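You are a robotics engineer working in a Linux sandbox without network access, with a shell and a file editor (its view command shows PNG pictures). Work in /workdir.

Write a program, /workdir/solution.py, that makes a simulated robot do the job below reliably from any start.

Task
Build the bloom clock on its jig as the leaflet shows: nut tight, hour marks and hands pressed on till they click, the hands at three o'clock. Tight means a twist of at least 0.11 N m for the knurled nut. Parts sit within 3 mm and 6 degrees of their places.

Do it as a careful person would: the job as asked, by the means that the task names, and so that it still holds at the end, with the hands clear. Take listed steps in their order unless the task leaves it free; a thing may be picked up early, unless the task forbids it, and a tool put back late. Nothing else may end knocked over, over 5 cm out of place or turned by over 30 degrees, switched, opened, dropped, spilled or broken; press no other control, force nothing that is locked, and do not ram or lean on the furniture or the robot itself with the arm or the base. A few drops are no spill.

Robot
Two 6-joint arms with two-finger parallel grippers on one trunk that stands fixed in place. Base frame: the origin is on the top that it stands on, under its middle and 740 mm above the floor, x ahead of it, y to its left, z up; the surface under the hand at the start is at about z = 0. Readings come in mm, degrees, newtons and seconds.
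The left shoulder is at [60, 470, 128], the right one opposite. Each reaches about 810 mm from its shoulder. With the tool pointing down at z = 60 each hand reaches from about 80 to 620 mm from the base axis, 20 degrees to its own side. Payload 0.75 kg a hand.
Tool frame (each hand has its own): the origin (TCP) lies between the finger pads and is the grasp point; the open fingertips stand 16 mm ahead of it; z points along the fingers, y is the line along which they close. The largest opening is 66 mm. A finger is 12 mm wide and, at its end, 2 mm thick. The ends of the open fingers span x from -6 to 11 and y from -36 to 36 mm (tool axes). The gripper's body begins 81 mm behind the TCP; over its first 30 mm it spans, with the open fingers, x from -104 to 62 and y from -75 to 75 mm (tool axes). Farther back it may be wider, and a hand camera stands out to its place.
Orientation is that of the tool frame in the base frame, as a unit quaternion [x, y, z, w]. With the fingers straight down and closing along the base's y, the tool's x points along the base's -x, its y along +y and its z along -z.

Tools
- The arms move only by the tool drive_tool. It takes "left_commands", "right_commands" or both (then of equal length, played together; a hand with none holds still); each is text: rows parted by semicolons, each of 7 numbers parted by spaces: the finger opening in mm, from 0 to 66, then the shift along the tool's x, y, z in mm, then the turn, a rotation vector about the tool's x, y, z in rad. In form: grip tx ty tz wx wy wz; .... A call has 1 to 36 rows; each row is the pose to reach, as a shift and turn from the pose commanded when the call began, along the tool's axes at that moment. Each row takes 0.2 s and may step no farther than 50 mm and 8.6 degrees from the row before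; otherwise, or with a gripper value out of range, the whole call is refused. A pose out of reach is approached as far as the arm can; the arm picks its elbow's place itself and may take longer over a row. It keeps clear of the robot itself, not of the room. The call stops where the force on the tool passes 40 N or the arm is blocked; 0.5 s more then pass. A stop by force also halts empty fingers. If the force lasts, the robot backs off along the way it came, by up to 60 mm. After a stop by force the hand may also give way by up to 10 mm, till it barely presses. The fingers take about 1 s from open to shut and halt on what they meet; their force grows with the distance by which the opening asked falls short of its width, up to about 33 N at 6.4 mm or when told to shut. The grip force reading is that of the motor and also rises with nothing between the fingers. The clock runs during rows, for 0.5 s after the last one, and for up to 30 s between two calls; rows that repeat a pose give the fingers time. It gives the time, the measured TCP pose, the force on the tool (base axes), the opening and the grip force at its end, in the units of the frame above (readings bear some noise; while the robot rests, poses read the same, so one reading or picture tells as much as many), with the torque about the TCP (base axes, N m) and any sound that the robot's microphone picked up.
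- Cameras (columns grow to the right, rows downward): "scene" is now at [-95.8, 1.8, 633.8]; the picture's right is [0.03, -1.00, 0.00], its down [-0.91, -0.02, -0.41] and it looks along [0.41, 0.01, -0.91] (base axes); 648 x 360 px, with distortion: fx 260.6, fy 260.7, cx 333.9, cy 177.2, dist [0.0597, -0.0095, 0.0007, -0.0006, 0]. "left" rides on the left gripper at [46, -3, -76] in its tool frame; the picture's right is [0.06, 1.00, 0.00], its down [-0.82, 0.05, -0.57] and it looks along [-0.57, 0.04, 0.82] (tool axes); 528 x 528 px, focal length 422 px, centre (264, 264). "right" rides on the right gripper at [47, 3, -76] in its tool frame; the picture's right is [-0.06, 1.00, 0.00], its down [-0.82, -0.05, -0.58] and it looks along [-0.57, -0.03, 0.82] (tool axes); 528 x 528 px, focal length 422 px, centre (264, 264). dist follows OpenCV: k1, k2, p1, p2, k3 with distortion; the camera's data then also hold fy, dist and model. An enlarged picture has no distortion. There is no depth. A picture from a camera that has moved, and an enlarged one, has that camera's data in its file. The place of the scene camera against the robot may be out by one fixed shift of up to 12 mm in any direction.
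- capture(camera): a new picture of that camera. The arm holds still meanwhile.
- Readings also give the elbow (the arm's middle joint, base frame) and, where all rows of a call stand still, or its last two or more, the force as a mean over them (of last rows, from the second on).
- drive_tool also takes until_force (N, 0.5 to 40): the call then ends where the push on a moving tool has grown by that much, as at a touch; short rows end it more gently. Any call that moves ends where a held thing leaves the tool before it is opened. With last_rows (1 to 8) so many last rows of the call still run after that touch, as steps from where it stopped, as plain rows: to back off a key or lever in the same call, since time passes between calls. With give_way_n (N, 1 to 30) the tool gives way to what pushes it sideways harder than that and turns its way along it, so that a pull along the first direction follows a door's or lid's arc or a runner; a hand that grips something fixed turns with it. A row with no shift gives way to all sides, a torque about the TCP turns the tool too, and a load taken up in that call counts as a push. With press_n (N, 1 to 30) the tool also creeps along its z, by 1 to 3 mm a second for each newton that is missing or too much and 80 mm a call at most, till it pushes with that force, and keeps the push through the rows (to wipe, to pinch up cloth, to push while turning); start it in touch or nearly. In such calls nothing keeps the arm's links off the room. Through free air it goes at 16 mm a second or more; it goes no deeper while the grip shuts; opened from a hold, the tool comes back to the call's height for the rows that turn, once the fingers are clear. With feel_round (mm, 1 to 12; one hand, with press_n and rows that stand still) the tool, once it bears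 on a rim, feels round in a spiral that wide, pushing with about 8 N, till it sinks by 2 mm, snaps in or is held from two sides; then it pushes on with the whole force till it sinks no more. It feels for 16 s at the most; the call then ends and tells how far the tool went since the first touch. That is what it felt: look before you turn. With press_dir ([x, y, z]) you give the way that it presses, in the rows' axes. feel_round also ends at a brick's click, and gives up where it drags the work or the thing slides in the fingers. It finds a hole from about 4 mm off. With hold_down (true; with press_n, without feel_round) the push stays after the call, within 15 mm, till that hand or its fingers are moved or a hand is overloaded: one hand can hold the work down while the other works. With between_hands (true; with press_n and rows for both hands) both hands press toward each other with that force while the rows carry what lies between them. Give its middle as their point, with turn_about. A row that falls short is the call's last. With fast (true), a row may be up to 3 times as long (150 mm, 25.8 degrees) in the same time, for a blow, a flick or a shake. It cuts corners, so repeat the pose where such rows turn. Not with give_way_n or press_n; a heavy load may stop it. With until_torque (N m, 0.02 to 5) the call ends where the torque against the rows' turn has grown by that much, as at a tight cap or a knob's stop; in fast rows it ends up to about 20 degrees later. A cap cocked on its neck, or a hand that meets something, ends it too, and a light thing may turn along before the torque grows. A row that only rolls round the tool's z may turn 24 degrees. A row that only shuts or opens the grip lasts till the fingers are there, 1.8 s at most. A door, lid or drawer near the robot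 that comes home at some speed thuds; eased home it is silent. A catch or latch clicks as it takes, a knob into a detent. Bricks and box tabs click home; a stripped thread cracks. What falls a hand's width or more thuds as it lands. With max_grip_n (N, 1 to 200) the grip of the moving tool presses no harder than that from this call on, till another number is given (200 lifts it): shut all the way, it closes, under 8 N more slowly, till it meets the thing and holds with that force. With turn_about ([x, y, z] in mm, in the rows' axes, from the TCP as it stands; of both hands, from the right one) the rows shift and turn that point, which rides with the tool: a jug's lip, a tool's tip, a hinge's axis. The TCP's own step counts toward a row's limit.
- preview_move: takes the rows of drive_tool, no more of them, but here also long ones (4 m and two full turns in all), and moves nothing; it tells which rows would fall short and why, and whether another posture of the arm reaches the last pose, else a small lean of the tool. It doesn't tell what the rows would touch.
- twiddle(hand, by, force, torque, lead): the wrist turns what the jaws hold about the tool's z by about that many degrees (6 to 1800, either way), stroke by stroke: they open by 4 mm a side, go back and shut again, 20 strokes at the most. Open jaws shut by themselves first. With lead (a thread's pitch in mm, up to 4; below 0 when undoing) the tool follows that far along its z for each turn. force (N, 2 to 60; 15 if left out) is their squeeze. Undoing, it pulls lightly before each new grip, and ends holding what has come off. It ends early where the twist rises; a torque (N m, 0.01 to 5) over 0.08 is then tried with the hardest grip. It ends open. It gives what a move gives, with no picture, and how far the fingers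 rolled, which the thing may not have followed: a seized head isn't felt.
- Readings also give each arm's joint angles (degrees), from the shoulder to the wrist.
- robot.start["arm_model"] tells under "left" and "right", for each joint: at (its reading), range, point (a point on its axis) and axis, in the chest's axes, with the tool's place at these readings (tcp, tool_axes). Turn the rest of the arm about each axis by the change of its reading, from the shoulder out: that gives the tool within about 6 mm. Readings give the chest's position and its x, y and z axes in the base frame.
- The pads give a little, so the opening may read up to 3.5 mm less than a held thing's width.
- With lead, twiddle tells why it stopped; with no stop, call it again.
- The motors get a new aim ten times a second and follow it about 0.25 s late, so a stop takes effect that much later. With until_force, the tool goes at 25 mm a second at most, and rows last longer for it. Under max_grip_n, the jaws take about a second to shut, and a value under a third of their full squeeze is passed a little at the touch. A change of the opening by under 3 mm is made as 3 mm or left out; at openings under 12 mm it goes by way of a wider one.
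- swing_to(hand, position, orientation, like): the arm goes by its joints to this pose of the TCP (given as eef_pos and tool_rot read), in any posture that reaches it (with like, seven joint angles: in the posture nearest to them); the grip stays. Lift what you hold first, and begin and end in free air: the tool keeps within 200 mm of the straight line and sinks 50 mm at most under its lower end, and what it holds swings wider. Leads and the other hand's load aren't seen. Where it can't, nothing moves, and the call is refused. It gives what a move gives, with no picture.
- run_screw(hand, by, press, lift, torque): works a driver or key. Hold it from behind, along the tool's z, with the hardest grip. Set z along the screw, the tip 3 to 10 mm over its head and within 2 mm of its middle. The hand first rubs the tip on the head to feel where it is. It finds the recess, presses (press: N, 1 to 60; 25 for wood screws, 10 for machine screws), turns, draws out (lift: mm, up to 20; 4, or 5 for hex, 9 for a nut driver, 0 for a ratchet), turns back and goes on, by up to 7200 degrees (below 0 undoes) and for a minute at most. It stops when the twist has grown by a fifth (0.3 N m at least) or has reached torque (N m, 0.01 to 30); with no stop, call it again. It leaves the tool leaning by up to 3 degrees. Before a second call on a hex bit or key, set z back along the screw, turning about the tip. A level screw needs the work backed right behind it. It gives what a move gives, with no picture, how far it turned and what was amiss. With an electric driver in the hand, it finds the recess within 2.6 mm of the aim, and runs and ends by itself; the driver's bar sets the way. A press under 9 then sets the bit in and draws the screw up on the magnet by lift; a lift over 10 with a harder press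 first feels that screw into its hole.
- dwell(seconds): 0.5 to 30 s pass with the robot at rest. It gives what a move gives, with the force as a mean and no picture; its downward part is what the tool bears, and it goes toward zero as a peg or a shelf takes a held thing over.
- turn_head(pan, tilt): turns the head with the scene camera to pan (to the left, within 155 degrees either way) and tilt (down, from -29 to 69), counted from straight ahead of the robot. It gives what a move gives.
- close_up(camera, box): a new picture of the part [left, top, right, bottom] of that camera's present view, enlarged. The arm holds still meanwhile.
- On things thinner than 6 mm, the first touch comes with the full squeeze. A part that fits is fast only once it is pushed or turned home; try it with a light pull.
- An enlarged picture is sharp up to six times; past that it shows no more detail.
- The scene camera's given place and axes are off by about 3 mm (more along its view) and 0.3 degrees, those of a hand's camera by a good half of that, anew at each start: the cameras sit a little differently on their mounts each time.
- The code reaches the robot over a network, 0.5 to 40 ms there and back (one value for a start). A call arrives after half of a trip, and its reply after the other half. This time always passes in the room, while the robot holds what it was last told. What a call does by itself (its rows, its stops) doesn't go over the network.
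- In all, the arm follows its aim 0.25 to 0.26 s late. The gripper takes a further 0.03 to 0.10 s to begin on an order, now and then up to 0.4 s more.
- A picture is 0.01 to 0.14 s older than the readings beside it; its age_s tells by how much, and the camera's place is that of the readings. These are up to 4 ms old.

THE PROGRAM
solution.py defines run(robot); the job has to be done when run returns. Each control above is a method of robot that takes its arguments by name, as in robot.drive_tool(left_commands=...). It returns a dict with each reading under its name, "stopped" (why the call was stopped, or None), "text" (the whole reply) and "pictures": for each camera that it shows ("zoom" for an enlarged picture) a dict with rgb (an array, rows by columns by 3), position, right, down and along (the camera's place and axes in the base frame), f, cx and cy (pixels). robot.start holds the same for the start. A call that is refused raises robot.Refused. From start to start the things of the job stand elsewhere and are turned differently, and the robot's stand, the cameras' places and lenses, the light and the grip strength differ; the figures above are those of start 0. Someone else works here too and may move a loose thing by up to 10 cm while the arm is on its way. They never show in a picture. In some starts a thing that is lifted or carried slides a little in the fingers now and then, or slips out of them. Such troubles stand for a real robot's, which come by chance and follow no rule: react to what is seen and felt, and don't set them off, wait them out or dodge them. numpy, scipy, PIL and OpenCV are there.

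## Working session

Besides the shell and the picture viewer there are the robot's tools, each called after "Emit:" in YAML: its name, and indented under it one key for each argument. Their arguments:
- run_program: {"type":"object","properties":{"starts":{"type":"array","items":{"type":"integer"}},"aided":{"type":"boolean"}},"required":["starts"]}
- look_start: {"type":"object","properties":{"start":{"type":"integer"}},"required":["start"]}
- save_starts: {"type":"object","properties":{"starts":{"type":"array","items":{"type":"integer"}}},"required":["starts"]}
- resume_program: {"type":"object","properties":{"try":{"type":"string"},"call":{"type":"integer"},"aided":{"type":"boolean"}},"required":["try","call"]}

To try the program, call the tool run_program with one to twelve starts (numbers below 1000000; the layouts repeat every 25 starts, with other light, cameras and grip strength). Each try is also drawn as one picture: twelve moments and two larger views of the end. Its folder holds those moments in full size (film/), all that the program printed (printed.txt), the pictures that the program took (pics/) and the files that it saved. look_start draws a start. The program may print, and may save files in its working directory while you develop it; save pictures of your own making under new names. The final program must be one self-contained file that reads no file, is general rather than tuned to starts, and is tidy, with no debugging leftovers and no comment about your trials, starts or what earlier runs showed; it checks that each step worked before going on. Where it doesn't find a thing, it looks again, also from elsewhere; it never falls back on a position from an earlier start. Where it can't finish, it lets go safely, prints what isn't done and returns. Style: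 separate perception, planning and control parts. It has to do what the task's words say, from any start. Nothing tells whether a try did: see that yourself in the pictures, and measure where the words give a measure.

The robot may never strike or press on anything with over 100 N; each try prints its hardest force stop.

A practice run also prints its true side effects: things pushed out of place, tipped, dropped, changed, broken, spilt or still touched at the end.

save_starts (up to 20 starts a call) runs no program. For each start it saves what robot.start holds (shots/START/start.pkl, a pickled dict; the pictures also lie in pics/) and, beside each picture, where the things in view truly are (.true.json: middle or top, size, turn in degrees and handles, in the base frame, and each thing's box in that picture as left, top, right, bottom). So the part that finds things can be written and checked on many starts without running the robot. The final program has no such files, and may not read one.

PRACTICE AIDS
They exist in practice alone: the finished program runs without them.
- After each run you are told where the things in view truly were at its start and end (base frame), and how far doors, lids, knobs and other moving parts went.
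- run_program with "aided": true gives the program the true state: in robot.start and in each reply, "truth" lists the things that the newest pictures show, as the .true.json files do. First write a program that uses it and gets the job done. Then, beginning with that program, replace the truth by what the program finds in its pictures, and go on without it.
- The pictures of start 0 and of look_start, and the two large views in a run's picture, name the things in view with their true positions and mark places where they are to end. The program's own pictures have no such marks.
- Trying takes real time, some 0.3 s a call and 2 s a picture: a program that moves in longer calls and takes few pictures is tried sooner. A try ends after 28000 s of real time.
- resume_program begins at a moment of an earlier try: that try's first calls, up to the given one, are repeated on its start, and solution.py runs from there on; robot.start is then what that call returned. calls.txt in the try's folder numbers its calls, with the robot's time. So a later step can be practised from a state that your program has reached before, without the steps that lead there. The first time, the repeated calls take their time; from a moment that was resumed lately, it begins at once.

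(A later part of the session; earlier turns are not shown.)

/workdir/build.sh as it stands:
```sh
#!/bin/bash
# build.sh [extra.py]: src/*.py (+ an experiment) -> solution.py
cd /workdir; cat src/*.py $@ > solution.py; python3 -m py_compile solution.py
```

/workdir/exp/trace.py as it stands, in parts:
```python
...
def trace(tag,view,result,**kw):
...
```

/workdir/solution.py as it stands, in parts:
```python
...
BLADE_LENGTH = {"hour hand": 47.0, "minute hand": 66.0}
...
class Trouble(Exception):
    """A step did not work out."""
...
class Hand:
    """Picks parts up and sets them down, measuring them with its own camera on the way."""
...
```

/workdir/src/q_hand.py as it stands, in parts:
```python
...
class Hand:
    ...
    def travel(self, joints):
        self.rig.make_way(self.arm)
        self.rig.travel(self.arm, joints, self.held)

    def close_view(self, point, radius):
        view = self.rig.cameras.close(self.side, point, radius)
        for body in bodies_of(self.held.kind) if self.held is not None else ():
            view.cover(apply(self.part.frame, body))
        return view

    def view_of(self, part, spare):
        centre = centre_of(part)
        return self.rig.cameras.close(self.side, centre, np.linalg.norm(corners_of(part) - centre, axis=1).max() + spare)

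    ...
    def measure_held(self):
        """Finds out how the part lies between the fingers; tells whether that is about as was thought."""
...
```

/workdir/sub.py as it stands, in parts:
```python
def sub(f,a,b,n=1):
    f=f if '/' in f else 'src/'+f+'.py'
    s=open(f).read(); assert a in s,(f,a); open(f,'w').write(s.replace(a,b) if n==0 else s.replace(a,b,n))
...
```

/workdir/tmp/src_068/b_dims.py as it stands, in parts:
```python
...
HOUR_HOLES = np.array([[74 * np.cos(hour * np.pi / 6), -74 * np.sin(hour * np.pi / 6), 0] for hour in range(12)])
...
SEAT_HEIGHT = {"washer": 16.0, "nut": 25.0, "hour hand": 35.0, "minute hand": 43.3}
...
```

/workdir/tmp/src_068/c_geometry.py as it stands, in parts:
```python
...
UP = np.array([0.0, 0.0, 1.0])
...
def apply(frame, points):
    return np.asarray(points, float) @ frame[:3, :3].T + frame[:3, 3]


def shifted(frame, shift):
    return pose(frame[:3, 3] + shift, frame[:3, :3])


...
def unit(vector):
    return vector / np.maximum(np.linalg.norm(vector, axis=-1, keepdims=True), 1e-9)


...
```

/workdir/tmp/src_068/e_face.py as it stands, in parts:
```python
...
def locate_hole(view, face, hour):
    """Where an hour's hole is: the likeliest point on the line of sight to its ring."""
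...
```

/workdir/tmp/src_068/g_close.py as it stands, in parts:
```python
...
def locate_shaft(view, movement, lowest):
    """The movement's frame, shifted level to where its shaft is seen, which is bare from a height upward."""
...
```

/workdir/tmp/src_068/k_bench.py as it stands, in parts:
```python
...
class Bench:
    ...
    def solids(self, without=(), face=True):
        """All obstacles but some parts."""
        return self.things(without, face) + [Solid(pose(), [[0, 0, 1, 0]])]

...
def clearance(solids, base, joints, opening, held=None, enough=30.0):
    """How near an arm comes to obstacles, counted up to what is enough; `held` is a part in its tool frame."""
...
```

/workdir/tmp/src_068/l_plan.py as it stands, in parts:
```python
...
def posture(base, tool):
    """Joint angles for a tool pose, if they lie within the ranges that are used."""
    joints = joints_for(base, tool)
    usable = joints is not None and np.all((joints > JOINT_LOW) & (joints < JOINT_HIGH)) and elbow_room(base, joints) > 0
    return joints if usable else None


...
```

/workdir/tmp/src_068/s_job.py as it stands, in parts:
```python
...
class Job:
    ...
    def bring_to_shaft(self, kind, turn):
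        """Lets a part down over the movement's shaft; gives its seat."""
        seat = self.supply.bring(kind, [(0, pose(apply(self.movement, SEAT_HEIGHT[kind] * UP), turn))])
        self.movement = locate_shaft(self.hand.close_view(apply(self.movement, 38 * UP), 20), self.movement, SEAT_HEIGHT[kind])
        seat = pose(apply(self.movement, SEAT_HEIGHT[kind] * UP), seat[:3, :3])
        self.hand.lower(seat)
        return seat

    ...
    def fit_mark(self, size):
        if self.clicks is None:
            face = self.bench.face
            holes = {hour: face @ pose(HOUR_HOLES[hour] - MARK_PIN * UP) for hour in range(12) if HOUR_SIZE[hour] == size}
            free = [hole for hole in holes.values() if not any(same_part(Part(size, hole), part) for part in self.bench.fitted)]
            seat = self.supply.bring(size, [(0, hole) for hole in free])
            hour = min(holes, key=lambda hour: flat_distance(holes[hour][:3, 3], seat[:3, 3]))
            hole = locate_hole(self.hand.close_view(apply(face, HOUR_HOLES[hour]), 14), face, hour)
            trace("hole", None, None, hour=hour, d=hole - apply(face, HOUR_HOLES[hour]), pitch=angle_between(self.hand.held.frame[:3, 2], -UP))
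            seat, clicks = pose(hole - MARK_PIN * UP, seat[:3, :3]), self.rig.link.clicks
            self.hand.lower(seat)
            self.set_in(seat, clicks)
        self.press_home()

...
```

```bash
cd /workdir; cat src/m_arm.py; grep -n "def locate_shaft" -A32 src/g_close.py; grep -n "def locate_hole" -A22 src/g_close.py; grep -n "GATES\|SIGHT\|BLADE_LENGTH" src/b_dims.py src/k_bench.py src/l_plan.py
```

```text
# ======================================================================================
# Control: one arm
# ======================================================================================

class Link:
    """Passes calls on to the robot, and counts the clicks that it hears; the pop of a part that comes out undoes one."""

    def __init__(self, robot):
        self.robot, self.start, self.clicks = robot, robot.start, 0

    def call(self, name, **arguments):
        try:
            reply = getattr(self.robot, name)(**arguments)
        except self.robot.Refused as refusal:
            raise Trouble(f"the robot refused a call: {refusal}") from None
        sounds = " ".join(line for line in reply["text"].splitlines() if "heard" in line)
        self.clicks += sounds.count("snap") + sounds.count("click") - sounds.count("pop")
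        return reply


class Arm:
    """Drives one arm in true coordinates, allowing for its joints' offsets, sag, friction and softness."""

    STIFFNESS = np.array([2.9, 4.6, 6.0, 0.95, 2.15, 0.25])  # N m for each degree that a joint trails its aim
    SAG = np.array([0, 1.67, 0.81, 4.25, 1.17, 0])  # degrees for each metre of lever
    FRICTION = np.array([0.13, 0.41, 0.39, 0.15, 0.21, 0.14])  # degrees that a moving joint trails by
    LOAD_FRICTION = np.array([0, 0.84, 0, 0, 0, 0])  # and so many more for each metre of lever

    def __init__(self, link, side):
        self.link, self.side = link, side
        self.stated_base = self.base = pose(SHOULDER[side])
        self.offsets = np.zeros(6)
        self.take(link.start)
        self.aim = self.read.copy()
        self.grip = WIDE_OPEN
        self.sticking = np.zeros((2, 6))  # degrees by which each joint has turned out to stick beyond that, either way

    def take(self, reply):
        self.reply = reply
        self.stated = pose(reply[self.side + "_eef_pos"], Rotation.from_quat(reply[self.side + "_tool_rot"]).as_matrix())
        self.read = joints_for(self.stated_base, self.stated)
        self.opening = reply[self.side + "_opening"]

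    @property
    def joints(self):
        return self.read + self.offsets

    @property
    def tool(self):
        return tool_pose(self.base, self.joints)

    def aim_for(self, joints, sense=0):
        """The aim that holds true joint angles, or that just brings each joint there in a sense (-1, 0 or 1)."""
        lever = levers(self.base, joints)
        return joints - self.offsets - self.SAG * lever + sense * (self.FRICTION + self.LOAD_FRICTION * np.abs(lever))

    def bias_for(self, joints, point, force):
        """What has to be added to the aim, in a posture, for a point of the tool frame to push with a force."""
        return joint_torques(self.base, joints, apply(tool_pose(self.base, joints), point), force) / self.STIFFNESS

    def rates(self, point):
        """How a point that rides with the hand moves for a degree of each joint, one row for each."""
        points, axes = joint_axes(self.base, self.joints)
        return np.radians(np.cross(axes, point - points))

    def rows(self, aims):
        back, rows = inverse(tool_pose(self.stated_base, self.aim)), []
        for aim in aims:
            step = back @ tool_pose(self.stated_base, aim)
            rows.append(" ".join(f"{value:.6f}" for value in (self.grip, *step[:3, 3], *np.radians(turn_vector(step[:3, :3])))))
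        return "; ".join(rows)

    def reaches(self, tool):
        """Whether the robot lets the hand come to a pose along its axis, with a little to spare; it may not, near its own base."""
        if flat_distance(tool[:3, 3], self.base[:3, 3]) > 260:
            return True
        tool = shifted(tool, 3 * unit((self.base - tool)[:3, 3] * [1, 1, 0]) - 2 * UP)
        way = [joints_for(self.base, backed(tool, distance)) for distance in (2 * HOVER, HOVER, 0)]
        aims = [*np.linspace(self.aim, self.aim_for(raised(self.base, way[0], 200)), 6), *map(self.aim_for, way)]
        return f" {len(aims)} (row" not in self.link.call("preview_move", **{self.side + "_commands": self.rows(aims)})["text"]

    def drive(self, aims, **options):
        drive_together({self: aims}, **options)

    def rest(self):
        """Makes the place where the arm is its aim, whatever it was told before."""
        self.aim = self.aim_for(self.joints)
        goal = tool_pose(self.stated_base, self.aim)
        self.take(self.link.call("swing_to", hand=self.side, position=goal[:3, 3].tolist(),
                                 orientation=Rotation.from_matrix(goal[:3, :3]).as_quat().tolist(),
                                 like=np.insert(self.aim * JOINT_SENSE[self.side], 2, 0).tolist()))

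    def aims_through(self, postures, start=None):
        """Aims that bring the arm through postures, one for each row, and leave it at ease in the last."""
        steps = np.diff([self.joints if start is None else start, *postures], axis=0)
        aims = [self.aim_for(joints, np.clip(step / 0.01, -1, 1)) for joints, step in zip(postures, steps)]
        return aims + aims[-1:] + [self.aim_for(postures[-1])]

    def follow(self, way, stride=42.0):
        """Goes by its joints through some postures, starting and stopping gently at each."""
        postures = []
        for start, end in zip([self.joints, *way], way):
            length, turn = leg_size(self.base, start, end)
            postures += [start + share * (end - start) for share in gentle_shares(max(length / stride, turn / 7.0))]
        self.drive(self.aims_through(postures))

    def slide(self, goal, stride=8.0):
        """Takes the tool straight to a pose."""
        self.drive(self.aims_through(plan_slide(self.base, self.tool, goal, stride)))

    def jog(self, change, point):
        """Turns some joints by a little and keeps the others still; learns from where a point of the tool frame gets to."""
        before, sense = apply(self.tool, point), np.sign(change)
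        goal, turned = self.joints + change, np.flatnonzero(change)
        entries = (sense[turned] > 0).astype(int), turned
        urge = np.zeros(6)
        urge[turned] = sense[turned] * self.sticking[entries]
        self.drive([self.aim_for(goal, sense) + urge] * 2 + [self.aim_for(goal) + urge / 2])
        rates = self.rates(before)[turned]
        lacking = change[turned] - np.linalg.lstsq(rates.T, apply(self.tool, point) - before, rcond=None)[0]
        self.sticking[entries] = np.clip(self.sticking[entries] + 0.6 * sense[turned] * lacking, -0.1, 0.35)

    def settle(self, point, target, within, short, way=None):
        """Brings a point of the tool frame onto a line through a target, and between two distances short of it.

        Unless another way is given, the line is that along which the shoulder alone moves the point.
        """
        middle, slack = np.mean(short), np.ptp(short) / 2
        for attempt in range(18):
            here = apply(self.tool, point)
            rates = self.rates(here)
            line = unit(rates[1] if way is None else way)
            along = (target - here) @ line - middle
            aside = target - here - (along + middle) * line
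            ease = 1 + max(0, attempt - 5) / 10
            along *= abs(along) > slack * ease
            if np.linalg.norm(aside) < within * ease and not along:
                return
            if attempt == 8:
                self.rest()
                continue
            change = np.array([0, along / (rates[1] @ line), 0, 0, 0, 0])
            rates -= np.outer(rates @ line, line)
            self.jog(change + fewest_joints(rates, aside - change @ rates, 0.7 * within), point)
        raise Trouble("an arm does not come to rest where it should")

    def sink(self, depth):
        """Lowers the hand by the shoulder alone; it bears on what it meets with about 1 N for each mm that is left."""
        aims = [self.bearing_down(share * depth) for share in gentle_shares(depth / 3)]
        self.drive(aims + aims[-1:])

    def shake(self, radius):
        """Takes the hand twice round a small level circle while it bears down lightly."""
        fine = np.array([1, 0, 0, 1, 1, 0])
        turns = circle(radius, 0, 8)[:, :2] @ np.linalg.pinv(self.rates(self.tool[:3, 3])[:, :2] * fine[:, None])
        urge = self.FRICTION * np.clip((turns - np.roll(turns, 1, 0)) / 0.01, -1, 1)
        self.drive(list(self.bearing_down(1.5) + turns + urge) * 2 + [self.bearing_down(1.5)])

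    def bearing_down(self, depth):
        """The aim at which the hand follows by so many mm if what it bears on gives way."""
        shoulder = np.eye(6)[1]
        return self.aim_for(self.joints - depth / self.rates(self.tool[:3, 3])[1, 2] * shoulder, shoulder)

    def relax(self):
        self.drive([self.aim_for(self.joints)])

    def push(self, point, force, depth):
        """Pushes down with a point of the tool frame, ever harder up to a force, and eases off."""
        base, bias = self.bearing_down(depth), self.bias_for(self.joints, point, -force * UP)
        self.drive([base + share * bias for share in (0.2, 0.4, 0.6, 0.8, 1, 1, 1, 0.5, 0)])
        trace("push", None, None, force=force, F=self.reply[self.side + "_wrist_force"], p=apply(self.tool, point))

    def roll_to(self, angle, **options):
        """Rolls the hand about its own axis, to an angle of the last joint."""
        count = int(abs(angle - self.aim[5]) / (12 if options else 22)) + 1
        self.drive([np.r_[self.aim[:5], value] for value in np.linspace(self.aim[5], angle, count + 1)[1:]], **options)

    def twist(self, torque):
        """Rolls on by small steps till the hand twists this hard; gives the hardest twist that it felt."""
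        felt = 0.0
        for _ in range(40):
            self.drive([self.aim + max(torque - felt, 0.08) / self.STIFFNESS[5] * np.eye(6)[5]] * 3)
            felt = max(felt, -np.dot(self.reply[self.side + "_ft_torque"], self.tool[:3, 2]))
            trace("twist", None, None, q=self.joints[5], tq=self.reply[self.side + "_ft_torque"])
            if felt >= torque:
                break
        return felt

    def set_grip(self, opening, squeeze=200):
        self.grip = opening
        self.drive([self.aim] * 2, max_grip_n=squeeze)


def short_steps(aims):
    """The same aims for each arm, with more between them wherever a row would be too long."""
    lines = {arm: np.array([arm.aim, *rows]) for arm, rows in aims.items()}
    sizes = []
    for arm, line in lines.items():
        tools = [tool_pose(arm.stated_base, aim) for aim in line]
        steps = [inverse(before) @ after for before, after in zip(tools, tools[1:])]
        turns = np.where(np.abs(np.diff(line[:, :5], axis=0)).max(1) < 1e-9, 23.0, 8.2)
        sizes.append([max(np.linalg.norm(step[:3, 3]) / 48, turn_size(step) / most) for step, most in zip(steps, turns)])
    counts = np.max(sizes, 0).astype(int) + 1
    return {arm: [aim for before, after, count in zip(line, line[1:], counts) for aim in np.linspace(before, after, count + 1)[1:]]
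            for arm, line in lines.items()}


def drive_together(aims, **options):
    """Sends joint aims, one for each row, to one arm or to both."""
    aims = short_steps(aims)
    link, count = next((arm.link, len(rows)) for arm, rows in aims.items())
    for first in range(0, count, 36):
        parts = {arm: rows[first:first + 36] for arm, rows in aims.items()}
        reply = link.call("drive_tool", **{arm.side + "_commands": arm.rows(rows) for arm, rows in parts.items()}, **options)
        for arm, rows in parts.items():
            arm.take(reply)
            arm.aim = np.array(rows[-1])
        if reply["stopped"] or "out of reach" in reply["text"]:
            for arm in aims:
                arm.rest()
        if reply["stopped"]:
            raise Stopped(f"an arm was stopped: {reply['stopped']}")
133:def locate_shaft(view, movement, lowest):
134-    """The movement's frame, shifted level to where its shaft is seen, which is bare from a height upward."""
135-    outline, middle = partial(shaft_outline, lowest), (lowest + height_of("movement")) / 2
136-    seen = apply(search_outline(view, outline, movement, 4, 0.4).frame, middle * UP)
137-    frame = pose(view.on_plane(view.project(seen), movement[2, 3] + middle) - middle * UP, movement[:3, :3])
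138-    frame, share, _ = fit_outline([view], outline, frame, (1, 1, 0, 0, 0, 0), (0.8, 0.5, 0.3))
139-    trace("shaft", view, Part("movement", frame), part=Part("movement", movement), share=share)
140-    if share < 0.5:
141-        raise Trouble("the movement's shaft is not to be seen")
142-    return frame
143-
144-
145-def kinds_like(kind):
146-    return [other for other in PIECES if family(other) == family(kind)]
147-
148-
149-def ways_to_lie(part):
150-    """How a part that was found roughly may truly lie on a level top."""
151-    kind, frame = part
152-    if kind in (*MARKS, "nut"):
153-        turns = [np.eye(3), rot_y(180)] + [rot_z(way) @ rot_y(tilt) for tilt in (44, 90) for way in range(0, 360, 15) if kind in MARKS]
154-        return [resting(size, middle_of(part), corners_of(part)[:, 2].min(), turn) for size in kinds_like(kind) for turn in turns]
155-    turns = [0] if kind in ROUND else np.arange(-9, 9.1, 1.5)
156-    return [Part(size, frame @ pose(rotation=rot_z(turn))) for size in kinds_like(kind) for turn in turns]
157-
158-
159-def ways_to_fall(part):
160-    """How a part that was found roughly may lie or lean in any way."""
161-    if part.kind in BLADE_LENGTH:
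162-        ways = [way for way in range(0, 360, 4) if abs(wrap(way - heading(part.frame[:3, 0]), 180)) < 35]
163-        turns = [rot_z(way) @ rot_y(dip) @ rot_x(roll) for way in ways for dip in range(-45, 31, 15) for roll in range(0, 360, 45)]
164-    else:
165-        tilts = range(0, {"washer": 91, "movement": 31}.get(part.kind, 181), 15)
src/b_dims.py:67:BLADE_LENGTH = {"hour hand": 47.0, "minute hand": 66.0}
src/b_dims.py:72:PRESSED = (*MARKS, *BLADE_LENGTH)
src/b_dims.py:83:GATES = {"small mark": [(5.0, 0.35)], "large mark": [(5.0, 0.35)], "movement": [(8.5, 0.35)], "washer": [(34.0, 1.0), (18.7, 0.4)],
src/k_bench.py:34:    if part.kind in BLADE_LENGTH:
src/k_bench.py:35:        solids.append(Solid.box(part.frame, (0, -5, 0), (BLADE_LENGTH[part.kind], 5, 1.5), margin))
src/k_bench.py:64:    if part.kind in BLADE_LENGTH:
src/k_bench.py:65:        points.append(box_skin((0, -4, 0), (BLADE_LENGTH[part.kind], 4, 1), 6))
src/l_plan.py:9:SIGHT = unit(np.array([-43.0, 0.0, 89.0]))
src/l_plan.py:155:    return pose(target - turn @ (EYE + distance * SIGHT), turn)
src/l_plan.py:187:        if joints is not None and all(angle_between(tool[:3, :3] @ SIGHT, sight) > 20 for sight in avoid):
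src/l_plan.py:198:        turn = swing_onto(turn @ SIGHT, rot_z(outward + bearing) @ rot_y(-slant) @ -UP) @ turn
```

```bash
cd /workdir; sed -n 105,143p src/g_close.py; cat src/p_rig.py; sed -n 1,152p src/l_plan.py | grep -n "def \|\"\"\"" ; grep -n "class " src/a_head.py src/b_dims.py src/c_geometry.py; sed -n 78,91p src/b_dims.py; cat src/a_head.py; cat exp/main.py
```

```text
OUTLINES = {"small mark": mark_outline, "large mark": mark_outline, "washer": washer_outline, "nut": nut_outline,
            "hour hand": hand_outline, "minute hand": hand_outline, "movement": movement_outline}


def outline_of(kind):
    return partial(OUTLINES[kind], kind)


def jig_outline(view, frame):
    base = turned_body([(JIG_RADIUS, 0), (JIG_RADIUS, JIG_TOP - 0.5)])
    tops = [circle_edges(POST_RADIUS - 0.4, POST_TOP, 12) + [place, np.zeros(3)] for place in circle(POST_CIRCLE, 0, 6)]
    bracket = [(NEST_OUTER, NEST_GAP), (NEST_OUTER, NEST_OUTER), (NEST_GAP, NEST_OUTER),
               (NEST_GAP, NEST_INNER), (NEST_INNER, NEST_INNER), (NEST_INNER, NEST_GAP)]
    tops += [polygon_edges(np.c_[bracket, np.full(6, NEST_TOP)] @ rot_z(turn), 3) for turn in range(0, 360, 90)]
    return [(woodness(view), silhouette_edges(view, frame, base, 6)), (view.rgb, np.concatenate(tops))]


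def finger_outline(opening, view, frame):
    corners = np.array([[-4.2, 0.6, 8], [-1.6, -0.13, 16], [9.0, -0.13, 16], [10.2, 7.3, 6]]) + [0, opening / 2, 0]
    return [(darkness(view), polygon_edges(chain, 0.8, closed=False)) for chain in (corners[::-1], corners * [1, -1, 1])]


def resting(kind, middle, floor, turn):
    """A part that rests on a top with this turn, with its middle over a place."""
    frame = pose(middle, turn) @ pose(-GRIPS[kind].middle * UP)
    return Part(kind, shifted(frame, (floor - corners_of(Part(kind, frame))[:, 2].min()) * UP))


def locate_shaft(view, movement, lowest):
    """The movement's frame, shifted level to where its shaft is seen, which is bare from a height upward."""
    outline, middle = partial(shaft_outline, lowest), (lowest + height_of("movement")) / 2
    seen = apply(search_outline(view, outline, movement, 4, 0.4).frame, middle * UP)
    frame = pose(view.on_plane(view.project(seen), movement[2, 3] + middle) - middle * UP, movement[:3, :3])
    frame, share, _ = fit_outline([view], outline, frame, (1, 1, 0, 0, 0, 0), (0.8, 0.5, 0.3))
    trace("shaft", view, Part("movement", frame), part=Part("movement", movement), share=share)
    if share < 0.5:
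        raise Trouble("the movement's shaft is not to be seen")
    return frame



# ======================================================================================
# Control: arms and cameras together
# ======================================================================================

HEAD_POSES = [{"pan": -17, "tilt": 56}, {"pan": -10, "tilt": 60}, {"pan": -23, "tilt": 53}]


class Rig:
    """The robot with what it knows of itself and of the bench."""

    def __init__(self, robot):
        self.link = Link(robot)
        self.arms = {side: Arm(self.link, side) for side in SHOULDER}
        self.calibration = Calibration({side: arm.stated[:3, :3].T @ stated_frame(robot.start["pictures"][side])[:3, :3]
                                        for side, arm in self.arms.items()})
        self.cameras = Cameras(self.link, self.arms, self.calibration)
        self.bench = Bench()
        self.head_poses = cycle(HEAD_POSES)

    def travel(self, arm, goal, held=None, keep=25.0):
        """Takes an arm to a posture, round all that is known to stand on the bench."""
        if goal is None:
            raise Trouble("a pose is out of reach")
        way = plan_way(self.bench.solids(), arm.base, arm.joints, goal, max(arm.opening, arm.grip), held, keep)
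        if way:
            arm.follow(way)

    def park(self, arm):
        if np.abs(arm.joints - park_posture(arm.base)).max() > 8:
            self.travel(arm, park_posture(arm.base))

    def make_way(self, arm=None):
        """Parks each arm but this one."""
        for other in self.arms.values():
            if other is not arm:
                self.park(other)

    def set_up(self):
        """Finds out where the fixed things stand and how the arms and cameras truly sit."""
        self.calibration.forget()
        self.adopt_calibration()
        for arm in self.arms.values():
            arm.rest()
            self.park(arm)
            self.sight_fingertips(arm)
        self.link.call("turn_head", **next(self.head_poses))
        self.calibrate_scene()
        self.survey_fixtures()
        for arm in self.arms.values():
            self.calibrate(arm, 8)
        if flat_distance(self.locate_face()[1][:3, 3], self.bench.face[:3, 3]) > 2:
            raise Trouble("the face has been moved")
        self.survey_fixtures()

    def survey_fixtures(self):
        view, bench = self.cameras.survey(), self.bench
        bench.jig = find_jig(view)
        bench.leaflet = None if bench.jig is None else find_leaflet(view, bench.jig)
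        if bench.leaflet is None:
            raise Trouble("the jig or the leaflet is not to be seen")
        bench.board = find_board(view, bench.jig)
        bench.loose = find_parts(view, bench)

    def survey(self):
        """Looks over the bench anew; parts that were seen closely, or that are hidden now, are kept in mind."""
        self.make_way()
        view, bench = self.cameras.survey(), self.bench
        board = find_board(view, bench.jig)
        bench.board = bench.board if board is None else board
        bench.loose = [part for part in merged(bench, find_parts(view, bench), view.eye) if bench.lacks(part.kind)]
        trace("survey", None, None, n=[sum(part.kind == kind for part in bench.loose) for kind in PIECES], board=board if board is None else [*board[:2, 3], heading(board[:3, 0])])

    def adopt_calibration(self):
        for side, arm in self.arms.items():
            arm.base, arm.offsets = self.calibration.bases[side], self.calibration.offsets[side]
        self.bench.bases = list(self.calibration.bases.values())

    def calibrate_scene(self, levels=(FACE_THICKNESS, FACE_REST_TOP + FACE_THICKNESS)):
        """Shows the face to the scene camera; its painted side lies at one of these heights."""
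        view, face = self.locate_face()
        self.calibration.add_face(face, min(levels, key=lambda level: abs(level - face[2, 3])))
        self.add_sighting("scene", view.stated, inverse(view.frame) @ face)

    def add_sighting(self, camera, stated, seen):
        self.calibration.add_sighting(camera, stated, seen)
        self.calibration.solve()
        self.adopt_calibration()
        self.bench.note_face(self.calibration.faces[-1])

    def find_face(self):
        self.make_way()
        self.bench.note_face(self.locate_face()[1])

    def locate_face(self):
        """A picture of the scene camera, and the face's pose in it."""
        for height in (FACE_REST_TOP + FACE_THICKNESS, FACE_THICKNESS):
            middle = spot_face(self.cameras.whole("scene"), [320, 40, height], 280)
            if middle is not None:
                view, guess = self.cameras.close("scene", middle, 115), pose(middle)
                variants = face_variants(view, guess, np.arange(-45, 45, 1.5), scales=(0.97, 1, 1.03))
                face = fit_face(view, search_face(view, guess, 20, variants))
                face = face if face is None else face_upright(view, face)
                if face is not None:
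                    return view, face
        raise Trouble("the face is not to be seen")

    def sight_fingertips(self, arm):
        views = [self.cameras.close(arm.side, apply(arm.tool, FINGERTIPS + [0, side * arm.opening / 2, 0]), 16) for side in (-1, 1)]
        for view in views:
            view.covers = []
        outline = partial(finger_outline, arm.opening)
        tool, share, _ = fit_outline(views, outline, arm.tool, (3, 3, 3, 0, 0, 0), (4, 2.5, 1.2, 0.6, 0.3))
        if share > 0.7:
            self.calibration.add_fingertips(arm.side, apply(inverse(views[0].frame) @ tool, FINGERTIPS))

    def calibrate(self, arm, count):
        """Shows the face to a hand's camera from several postures, keeping well clear while little is known."""
        known = sum(sighting.camera == arm.side for sighting in self.calibration.sightings)
        for joints in plan_face_looks(self.bench.solids(), arm.base, self.bench.face, count, 65 if known < 3 else 35):
            with suppress(Trouble):
                self.travel(arm, joints, keep=50 if known < 3 else 30)
                known += self.sight_face(arm, known < 2)
        self.park(arm)
        if known < 4:
            raise Trouble(f"the {arm.side} hand's camera does not make out the face")

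    def sight_face(self, arm, rough):
        guess = self.bench.face
        view = self.cameras.close(arm.side, guess[:3, 3], 150 if rough else 110)
        middle = spot_face(view, guess[:3, 3], 100)
        if middle is None:
            return False
        turn = swing_onto(guess[:3, 3] - view.eye, middle - view.eye)
        guess = pose(view.eye + turn @ (guess[:3, 3] - view.eye), turn @ guess[:3, :3])
        variants = face_variants(view, guess, np.arange(-9, 9.1, 1.5), (-6, -3, 0, 3, 6), np.arange(0.88, 1.13, 0.03))
        face = fit_face(view, search_face(view, guess, 15, variants))
        if face is not None:
            self.add_sighting(arm.side, arm.read, inverse(view.frame) @ face)
        return face is not None
12:def elbow_room(base, joints):
13:    """How much farther the back of the elbow may go toward the wall."""
17:def posture(base, tool):
18:    """Joint angles for a tool pose, if they lie within the ranges that are used."""
24:def strain(joints):
25:    """How awkward a posture is."""
29:def by_cost(options, extra):
30:    """Of (cost, option) pairs, those that are possible, in the order of their cost once extra(option) is added."""
41:def cheapest(options):
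45:def park_posture(base):
46:    """Where an arm waits, out of the scene camera's way."""
50:def raised(base, joints, height):
51:    """A posture lifted till the TCP is at least this high, and drawn in or out as far as that needs."""
61:def leg_size(base, start, end):
62:    """How far the TCP goes and how far the tool turns between two postures, at the quickest rate on the way."""
69:def gentle_shares(strides):
70:    """The share of a way that is done after each row, if it is so many full strides long and begins and ends gently."""
76:def plan_slide(base, start, goal, stride):
77:    """Postures, one for each row, that take the tool straight from one pose to another."""
86:def fewest_joints(rates, miss, enough):
87:    """A change of one or two of the finer joints that makes up for a miss, given how each joint moves the point."""
99:def grow_way(free, start, goal, between):
100:    """A free way, found by growing trees from both its ends toward each other and toward random postures."""
103:    def grown(tree, aim):
121:def plan_way(solids, base, start, goal, opening, held=None, keep=25.0):
122:    """Postures between which an arm can go straight, as low as it keeps clear. The ends may lie nearer to things."""
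126:    def free(before, after, growth=0.08):
135:    def drawn_back(joints, distance):
src/c_geometry.py:10:class Trouble(Exception):
src/c_geometry.py:14:class NoWay(Trouble):
src/c_geometry.py:18:class Stopped(Trouble):
         "movement": Grip(8, 25, 20, 200)}
CASE_HALF, CASE_TOP = 28.0, 16.0
CASE_BOX = np.array([(-CASE_HALF, -CASE_HALF, 0), (CASE_HALF, CASE_HALF, CASE_TOP)])
MARK_PIN = 5.0
# The heights over its seat at which a part meets something that it has to slip into or onto, and how true it must be there.
GATES = {"small mark": [(5.0, 0.35)], "large mark": [(5.0, 0.35)], "movement": [(8.5, 0.35)], "washer": [(34.0, 1.0), (18.7, 0.4)],
         "nut": [(25.0, 1.0), (9.7, 0.4)], "hour hand": [(15.0, 0.6), (8.3, 0.3)], "minute hand": [(7.0, 0.3)]}
# How high over its seat a part comes to rest before it is pressed or screwed on.
LOOSE_HEIGHT = {"small mark": 1.0, "large mark": 1.0, "movement": 0.0, "washer": 0.0, "nut": 6.1, "hour hand": 1.0, "minute hand": 1.0}
# The heights of the seats over the movement's foot.
SEAT_HEIGHT = {"washer": 16.0, "nut": 25.0, "hour hand": 35.0, "minute hand": 43.3}
FACE_HEIGHT = NEST_FLOOR + 25.0
NUT_TWIST, THREAD_PITCH = 0.22, 1.0
WASHER_REST = 21.0
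"""Builds the bloom clock on its jig.

Lengths are in mm, angles in degrees, forces in N. Poses are 4 x 4 matrices in the base frame.
The parts of this file: dimensions, geometry, perception, calibration, planning, control, the job.
"""
from collections import namedtuple
from contextlib import suppress
from functools import lru_cache, partial
from heapq import heapify, heappop, heappush
from itertools import cycle, islice, product

import cv2
import numpy as np
from scipy.optimize import least_squares
from scipy.spatial import ConvexHull
from scipy.spatial.transform import Rotation
def make(robot):
    J=Job(robot); J.rig.extra=dict(hand=J.hand,lefthand=J.supply.hands[1],pair=J.pair,job=J); return J.rig
def why(t):
    import traceback
    return str(t) if isinstance(t,Trouble) else 'Error '+traceback.format_exc()
def job(robot):
    rig,stage=begin(robot,make); J=rig.extra['job']; steps=J.steps(); names=[n for n,_ in steps]
    at=0 if stage is None else names.index(stage)+1
    for name,step in steps[at:]:
        if name in SKIP: continue
        if not carried_out(J,name,step):
            print('FAILED at',name); trace('FAILED',None,None)
            if not GO_ON: return
        if name==STOP: break
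    rig.make_way(); print('done')
SKIP=[]; STOP=None; GO_ON=False
_print=print
def print(*a):
    if a and ': ' not in str(a[0]): _print(*a)
```

```bash
cd /workdir; sed -n 60,152p src/l_plan.py; ls; ls -d tries/* 2>/dev/null | tail -15
```

```text
def leg_size(base, start, end):
    """How far the TCP goes and how far the tool turns between two postures, at the quickest rate on the way."""
    tools = [tool_pose(base, joints) for joints in np.linspace(start, end, 5)]
    steps = [inverse(before) @ after for before, after in zip(tools, tools[1:])]
    return (4 * max(np.linalg.norm(step[:3, 3]) for step in steps),
            4 * max(turn_size(step) for step in steps))


def gentle_shares(strides):
    """The share of a way that is done after each row, if it is so many full strides long and begins and ends gently."""
    count = int(strides) + 3
    paces = np.minimum(np.minimum(np.arange(count) + 1, count - np.arange(count)), 3)
    return np.cumsum(paces) / paces.sum()


def plan_slide(base, start, goal, stride):
    """Postures, one for each row, that take the tool straight from one pose to another."""
    step = inverse(start) @ goal
    strides = max(np.linalg.norm(step[:3, 3]) / stride, turn_size(step) / 5)
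    postures = [joints_for(base, blend(start, goal, share)) for share in gentle_shares(strides)]
    if any(joints is None for joints in postures):
        raise Trouble("a pose is out of reach")
    return postures


def fewest_joints(rates, miss, enough):
    """A change of one or two of the finer joints that makes up for a miss, given how each joint moves the point."""
    best = (np.inf, None)
    for chosen in ([], [0], [4], [3], [0, 4], [3, 4], [0, 3]):
        change = np.zeros(6)
        if chosen:
            change[chosen] = np.linalg.lstsq(rates[chosen].T, miss, rcond=None)[0]
        left = np.linalg.norm(miss - change @ rates)
        effort = np.abs(change) @ np.linalg.norm(rates, axis=1) / max(np.linalg.norm(miss), 1e-3)
        best = min(best, (100 * max(0, left - enough) + len(chosen) + effort + 0.4 * (3 in chosen), change), key=lambda pair: pair[0])
    return best[1]


def grow_way(free, start, goal, between):
    """A free way, found by growing trees from both its ends toward each other and toward random postures."""
    chance, trees = np.random.default_rng(), [[[start]], [[goal]]]

    def grown(tree, aim):
        branch = min(tree, key=lambda branch: np.linalg.norm(branch[-1] - aim))
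        for joints in np.linspace(branch[-1], aim, int(np.linalg.norm(aim - branch[-1]) / 10) + 2)[1:]:
            if not free(branch[-1], joints):
                break
            branch = branch + [joints]
            tree.append(branch)
        return branch

    for turn in range(400):
        aim = chance.dirichlet(np.full(3, 0.3)) @ [start, goal, between] + chance.normal(0, [8, 12, 12, 15, 15, 15])
        one = grown(trees[turn % 2], np.clip(aim, JOINT_LOW, JOINT_HIGH))
        other = grown(trees[1 - turn % 2], one[-1])
        if np.allclose(one[-1], other[-1]):
            return other + one[::-1] if turn % 2 else one + other[::-1]
    raise NoWay("there is no free way")


def plan_way(solids, base, start, goal, opening, held=None, keep=25.0):
    """Postures between which an arm can go straight, as low as it keeps clear. The ends may lie nearer to things."""
    ends = [(tool_pose(base, joints)[:3, 3], clearance(solids, base, joints, opening, held, keep)) for joints in (start, goal)]
    least_room = min(elbow_room(base, start), 0) - 3

    def free(before, after, growth=0.08):
        length, turn = leg_size(base, before, after)
        for joints in np.linspace(before, after, int(length / 15 + turn / 8) + 2):
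            place = tool_pose(base, joints)[:3, 3]
            need = min(keep, *(gap - 1 + growth * np.linalg.norm(place - end) for end, gap in ends))
            if elbow_room(base, joints) < least_room or clearance(solids, base, joints, opening, held, keep) < need:
                return False
        return True

    def drawn_back(joints, distance):
        result = posture(base, backed(tool_pose(base, joints), distance))
        return joints if result is None else result

    for growth, (first, last) in product((0.15, 0.03), product((0, 45), repeat=2)):
        out, back = drawn_back(start, first), drawn_back(goal, last)
        for middle, height in product(([], [park_posture(base)]), (0, 60, 100, 130, 170, 230, 300)):
            way = [start, out, raised(base, out, height), *middle, raised(base, back, height), back, goal]
            way = way[:1] + [after for before, after in zip(way, way[1:]) if np.abs(after - before).max() > 1e-3]
            if all(free(before, after, growth) for before, after in zip(way, way[1:])):
                return way[1:]
    way, kept = grow_way(free, start, goal, park_posture(base)), [0]
    while kept[-1] < len(way) - 1:
        here = kept[-1]
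        kept.append(next((index for index in range(len(way) - 1, here + 1, -1) if free(way[here], way[index])), here + 1))
    return [way[index] for index in kept[1:]]


__pycache__
build.sh
ckpt
exp
final.sh
pics
runs
sheet.py
shots
solution.py
src
start0
sub.py
tmp
tr.sh
why.sh
```

```bash
cd /workdir; grep -n "def locate_hole" -A16 src/*.py; grep -n "def clearance" -A16 src/k_bench.py; cat > tmp/ed.py <<'EOF'
from sub import *
sub('q_hand','''    def view_of(self, part, spare):
''','''    def look_past(self, point, radius, locate):
        """Locates something round a point beyond the held part; where it does not show, the hand looks from either side."""
        arm, start = self.arm, self.arm.tool
        for aside in (15, -15):
            with suppress(Trouble):
                return locate(self.close_view(point, radius))
            joints = posture(arm.base, shifted(start, 5 * UP + aside * unit(start[:3, 1] * [1, 1, 0])))
            if joints is not None and clearance(self.bench.solids(), arm.base, joints, arm.opening, self.held, 5) > 3:
                self.travel(joints)
                self.measure_held()
        return locate(self.close_view(point, radius))

    def view_of(self, part, spare):
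''')
sub('s_job','''        self.movement = locate_shaft(self.hand.close_view(apply(self.movement, 38 * UP), 20), self.movement, SEAT_HEIGHT[kind])
''','''        locate = partial(locate_shaft, movement=self.movement, lowest=SEAT_HEIGHT[kind])
        self.movement = self.hand.look_past(apply(self.movement, 38 * UP), 20, locate)
''')
sub('s_job','''locate_hole(self.hand.close_view(apply(face, HOUR_HOLES[hour]), 14), face, hour)''','''self.hand.look_past(apply(face, HOUR_HOLES[hour]), 14, partial(locate_hole, face=face, hour=hour))''')
EOF
PYTHONPATH=. python3 tmp/ed.py; cat exp/trace.py | head -90; cat tr.sh why.sh
```

```text
src/e_face.py:73:def locate_hole(view, face, hour):
src/e_face.py-74-    """Where an hour's hole is: the likeliest point on the line of sight to its ring."""
src/e_face.py-75-    (pixel,), (strength,) = find_rings(view, face, [hour], 4)
src/e_face.py-76-    if strength < 10:
src/e_face.py-77-        raise Trouble("an hour's hole is not to be seen")
src/e_face.py-78-    ray = view.ray(pixel)
src/e_face.py-79-    weighted = ray * [1, 1, 4]
src/e_face.py-80-    return view.eye + ray * ((apply(face, HOUR_HOLES[hour]) - view.eye) @ weighted) / (ray @ weighted)
src/e_face.py-81-
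src/e_face.py-82-
src/e_face.py-83-def face_upright(view, face):
src/e_face.py-84-    """Turns the face's frame by quarters till its x points to twelve, by the pink in the painting."""
src/e_face.py-85-    angles = -3.0 * (np.arange(120) - 2)
src/e_face.py-86-    points = np.array([[rot_z(angle)[:, 0] * radius for angle in angles] for radius in (62, 65, 83, 86)])
src/e_face.py-87-    pink = view.sample(view.channel(1, 0, -1), view.project(apply(face, points))).mean(0).reshape(24, 5).mean(1)
src/e_face.py-88-    likeness = [np.corrcoef(np.roll(pink, -6 * quarter), PINKNESS)[0, 1] for quarter in range(4)]
src/e_face.py-89-    return face @ pose(rotation=rot_z(-90 * int(np.argmax(likeness)))) if max(likeness) > 0.5 else None
167:def clearance(solids, base, joints, opening, held=None, enough=30.0):
168-    """How near an arm comes to obstacles, counted up to what is enough; `held` is a part in its tool frame."""
169-    elbow, wrist, tool = arm_chain(base, joints)
170-    balls = hand_balls(round(opening))
171-    if held is not None:
172-        balls = np.concatenate([balls, part_balls(held)])
173-    points = np.concatenate([apply(tool, balls[:, :3]), np.linspace(elbow, wrist, 8)])
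174-    radii = np.r_[balls[:, 3], np.full(8, LINK_RADIUS)]
175-    # Only what comes near a few large balls round the hand has to be looked at closely.
176-    coarse = np.concatenate([apply(tool, [[0, 0, 0], [-15, 0, -110]]), np.linspace(elbow, wrist, 4)])
177-    sizes = np.array([100, 130, 90, 90, 90, 90])
178-    return min([enough] + [(solid.distance(points) - radii).min() for solid in solids
179-                           if (solid.distance(coarse) - sizes).min() < enough])


import pickle,time,os,glob
np.set_printoptions(precision=2, suppress=True, linewidth=200)
_T=[]; _R=[None]; LOG=[]
def small(v):
    d=dict(v.__dict__); d['rgb']=np.clip(d['rgb'],0,255).astype(np.uint8); d['channels']={}; return d
def now():
    return max(a.reply['time'] for a in _R[0].arms.values()) if _R[0] else 0
def trace(tag,view,result,**kw):
    n=len(_T); _T.append(tag); txt=f'{n:3d} t={now():.0f} {tag}'
    kw={k:(tuple(v) if isinstance(v,Part) else v) for k,v in kw.items()}
    if isinstance(result,Part):
        txt+=f' {result.kind} {result.frame[:3,3]} tilt {angle_between(result.frame[:3,2],UP):.1f} {LOG}'
        if 'part' in kw: d=inverse(kw['part'][1])@result.frame; txt+=f' d={result.frame[:3,3]-kw["part"][1][:3,3]} {turn_vector(d[:3,:3])}'
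    elif view is not None and 'part' in kw: txt+=f' NONE {kw["part"][0]} {kw["part"][1][:3,3]} {LOG}'
    txt+=''.join(f' {k}={np.round(np.array(v,float),2) if not isinstance(v,str) else v}' for k,v in kw.items() if k!='part' and np.size(v)<13)
    open('trace.txt','a').write(txt.replace('np.float64','')+'\n')
    if view is not None:
        pickle.dump((tag,small(view),tuple(result) if isinstance(result,Part) else result,kw,{s:(a.tool,a.opening) for s,a in _R[0].arms.items()}),open(f'v{n:03d}.pkl','wb'))
_drive=drive_together
def drive_together(aims,**o):
    try: _drive(aims,**o)
    finally:
        for self,rows in aims.items():
            r=self.reply; extra=[l for l in r['text'].split('\n') if not l.startswith(('left','right','time','chest','head')) or 'out of reach' in l]
            P_,A_=joint_axes(self.stated_base,self.read); F_=np.array(r[self.side+'_wrist_force']); tau=-((np.cross(self.stated[:3,3]-P_,F_)/1000+r[self.side+'_ft_torque'])*A_).sum(1)
            open('tau.txt','a').write(' '.join(f'{x:.3f}' for x in (r['time'],self.side=='right',*tau,*(self.aim-self.aim_for(self.joints)),*self.joints))+'\n')
            open('drive.txt','a').write(f"{r['time']:.1f} {self.side[0]} n={len(rows)} {self.tool[:3,3]} q={self.joints.round(1)} F={np.array(r[self.side+'_wrist_force'])} op={self.opening} gf={r[self.side+'_grasp_force']} {r['stopped'] or ''} {extra or ''}\n")
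_settle=Arm.settle
def _slog(self,point,target,within,*a,**k):
    t=self.reply['time']; ok=False
    try: _settle(self,point,target,within,*a,**k); ok=True
    finally: trace('settle',None,None,ok=ok,secs=self.reply['time']-t,miss=target-apply(self.tool,point))
Arm.settle=_slog
class _Proxy:
    def __init__(s,robot): s._r=robot; s.start=robot.start; s.Refused=robot.Refused; s.calls=0; s.last_time=0; s.timed_call=0
    def __getattr__(s,name):
        f=getattr(s._r,name)
        def call(*a,**k):
            s.calls+=1; r=f(*a,**k)
            if 'time' in r: s.last_time=r['time']; s.timed_call=s.calls
            return r
        return call
def _plain(x):
    if isinstance(x,tuple) and hasattr(x,'_fields'): return ('@'+type(x).__name__,[_plain(v) for v in x],id(x))
    if isinstance(x,list): return [_plain(v) for v in x]
    if isinstance(x,dict): return {k:_plain(v) for k,v in x.items()}
    return x
def _fancy(x,memo):
    if isinstance(x,tuple) and x and isinstance(x[0],str) and x[0][:1]=='@':
        if x[2] not in memo: memo[x[2]]=globals()[x[0][1:]](*[_fancy(v,memo) for v in x[1]])
        return memo[x[2]]
    if isinstance(x,list): return [_fancy(v,memo) for v in x]
    if isinstance(x,dict): return {k:_fancy(v,memo) for k,v in x.items()}
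    return x
def _holders(rig): return dict(cal=rig.calibration,bench=rig.bench,cams=rig.cameras,rig=rig,**rig.arms,**getattr(rig,'extra',{}))
def checkpoint(name):
    rig=_R[0]; rob=rig.link.robot; ok=(np.ndarray,list,dict,tuple,float,int,str,bool,type(None))
    r=rob.dwell(seconds=0.5)
    state={k:{n:_plain(v) for n,v in o.__dict__.items() if isinstance(v,ok) and n not in('arms','extra')} for k,o in _holders(rig).items()}
    run=os.path.basename(os.getcwd())
    pickle.dump(dict(name=name,start=dict(rob.start),calls=rob.calls,time=r['time'],n=len(_T),state=state),open(f'/workdir/ckpt/{run}_{rob.calls}_{r["time"]:.1f}.pkl','wb'))
    open('trace.txt','a').write(f'== checkpoint {name} call {rob.calls} t={r["time"]:.1f}\n')
def begin(robot,make=None):
    rob=_Proxy(robot); t=robot.start['time']; ck=None
    if t>1:
        s=os.getcwd().split('_')[-1]; s=[p for p in os.path.basename(os.getcwd()).split('_') if p.startswith('start')][0]
        fs=sorted(glob.glob(f'/workdir/ckpt/*_{s}_*.pkl'),key=lambda f:abs(float(f[:-4].split('_')[-1])-t))
        ck=pickle.load(open(fs[0],'rb')); rob.start=ck['start']; rob.calls=ck['calls']; _T.extend([0]*ck['n']); print('resumed',fs[0],t)
    rig=(make or Rig)(rob); _R[0]=rig
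    if ck:
        memo={}
        for k,o in _holders(rig).items(): o.__dict__.update(_fancy(ck['state'].get(k,{}),memo))
        for a in rig.arms.values(): a.take(robot.start)
    return rig,ck and ck['name']

def run(robot):
    import traceback
    try: job(robot)
    except Exception: open('trace.txt','a').write(traceback.format_exc()); print('EXC')
#!/bin/bash
# tr.sh run [from]: the traces of a run
for d in /workdir/runs/$1*; do echo "--- $d"; grep -v '^ *\(File\|~\|\^\)' $d/trace.txt | tail -n ${2:-1000} | cut -c1-190; done
#!/bin/bash
# why.sh run [before]: troubles of a run, with the lines before them
for d in /workdir/runs/$1*; do echo "--- $(basename $d) $(tail -n 1 $d/trace.txt | cut -c1-80)"; grep -h -B${2:-0} "TROUBLE\|Error" $d/trace.txt | grep -v '^--' | cut -c1-${3:-170}; grep -h "leant\|thud\|crack" $d/drive.txt | sed 's/q=.*gf=//' | cut -c1-150 | head -5; done
```

```bash
cd /workdir; cat > exp/aside.py <<'EOF'
_sc=sight_cost
def sight_cost(kind,spin):
    return _sc(kind,spin) if kind not in BLADE_LENGTH else 0 if spin==0 else _sc(kind,spin)+6
_lp=Hand.look_past; _n=[0]
def _look(self,point,radius,locate):
    _n[0]+=1; fails=[0 if self.held.kind in BLADE_LENGTH else (1,0,2,0)[_n[0]%4]]; tries=[0]
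    def loc(view):
        tries[0]+=1
        if fails[0]>0: fails[0]-=1; raise Trouble('staged')
        return locate(view)
    try: return _lp(self,point,radius,loc)
    finally: trace('looks',None,None,kind=self.held.kind,n=tries[0])
Hand.look_past=_look
EOF
./build.sh exp/trace.py exp/main.py exp/aside.py
```

```text
(no output)
```

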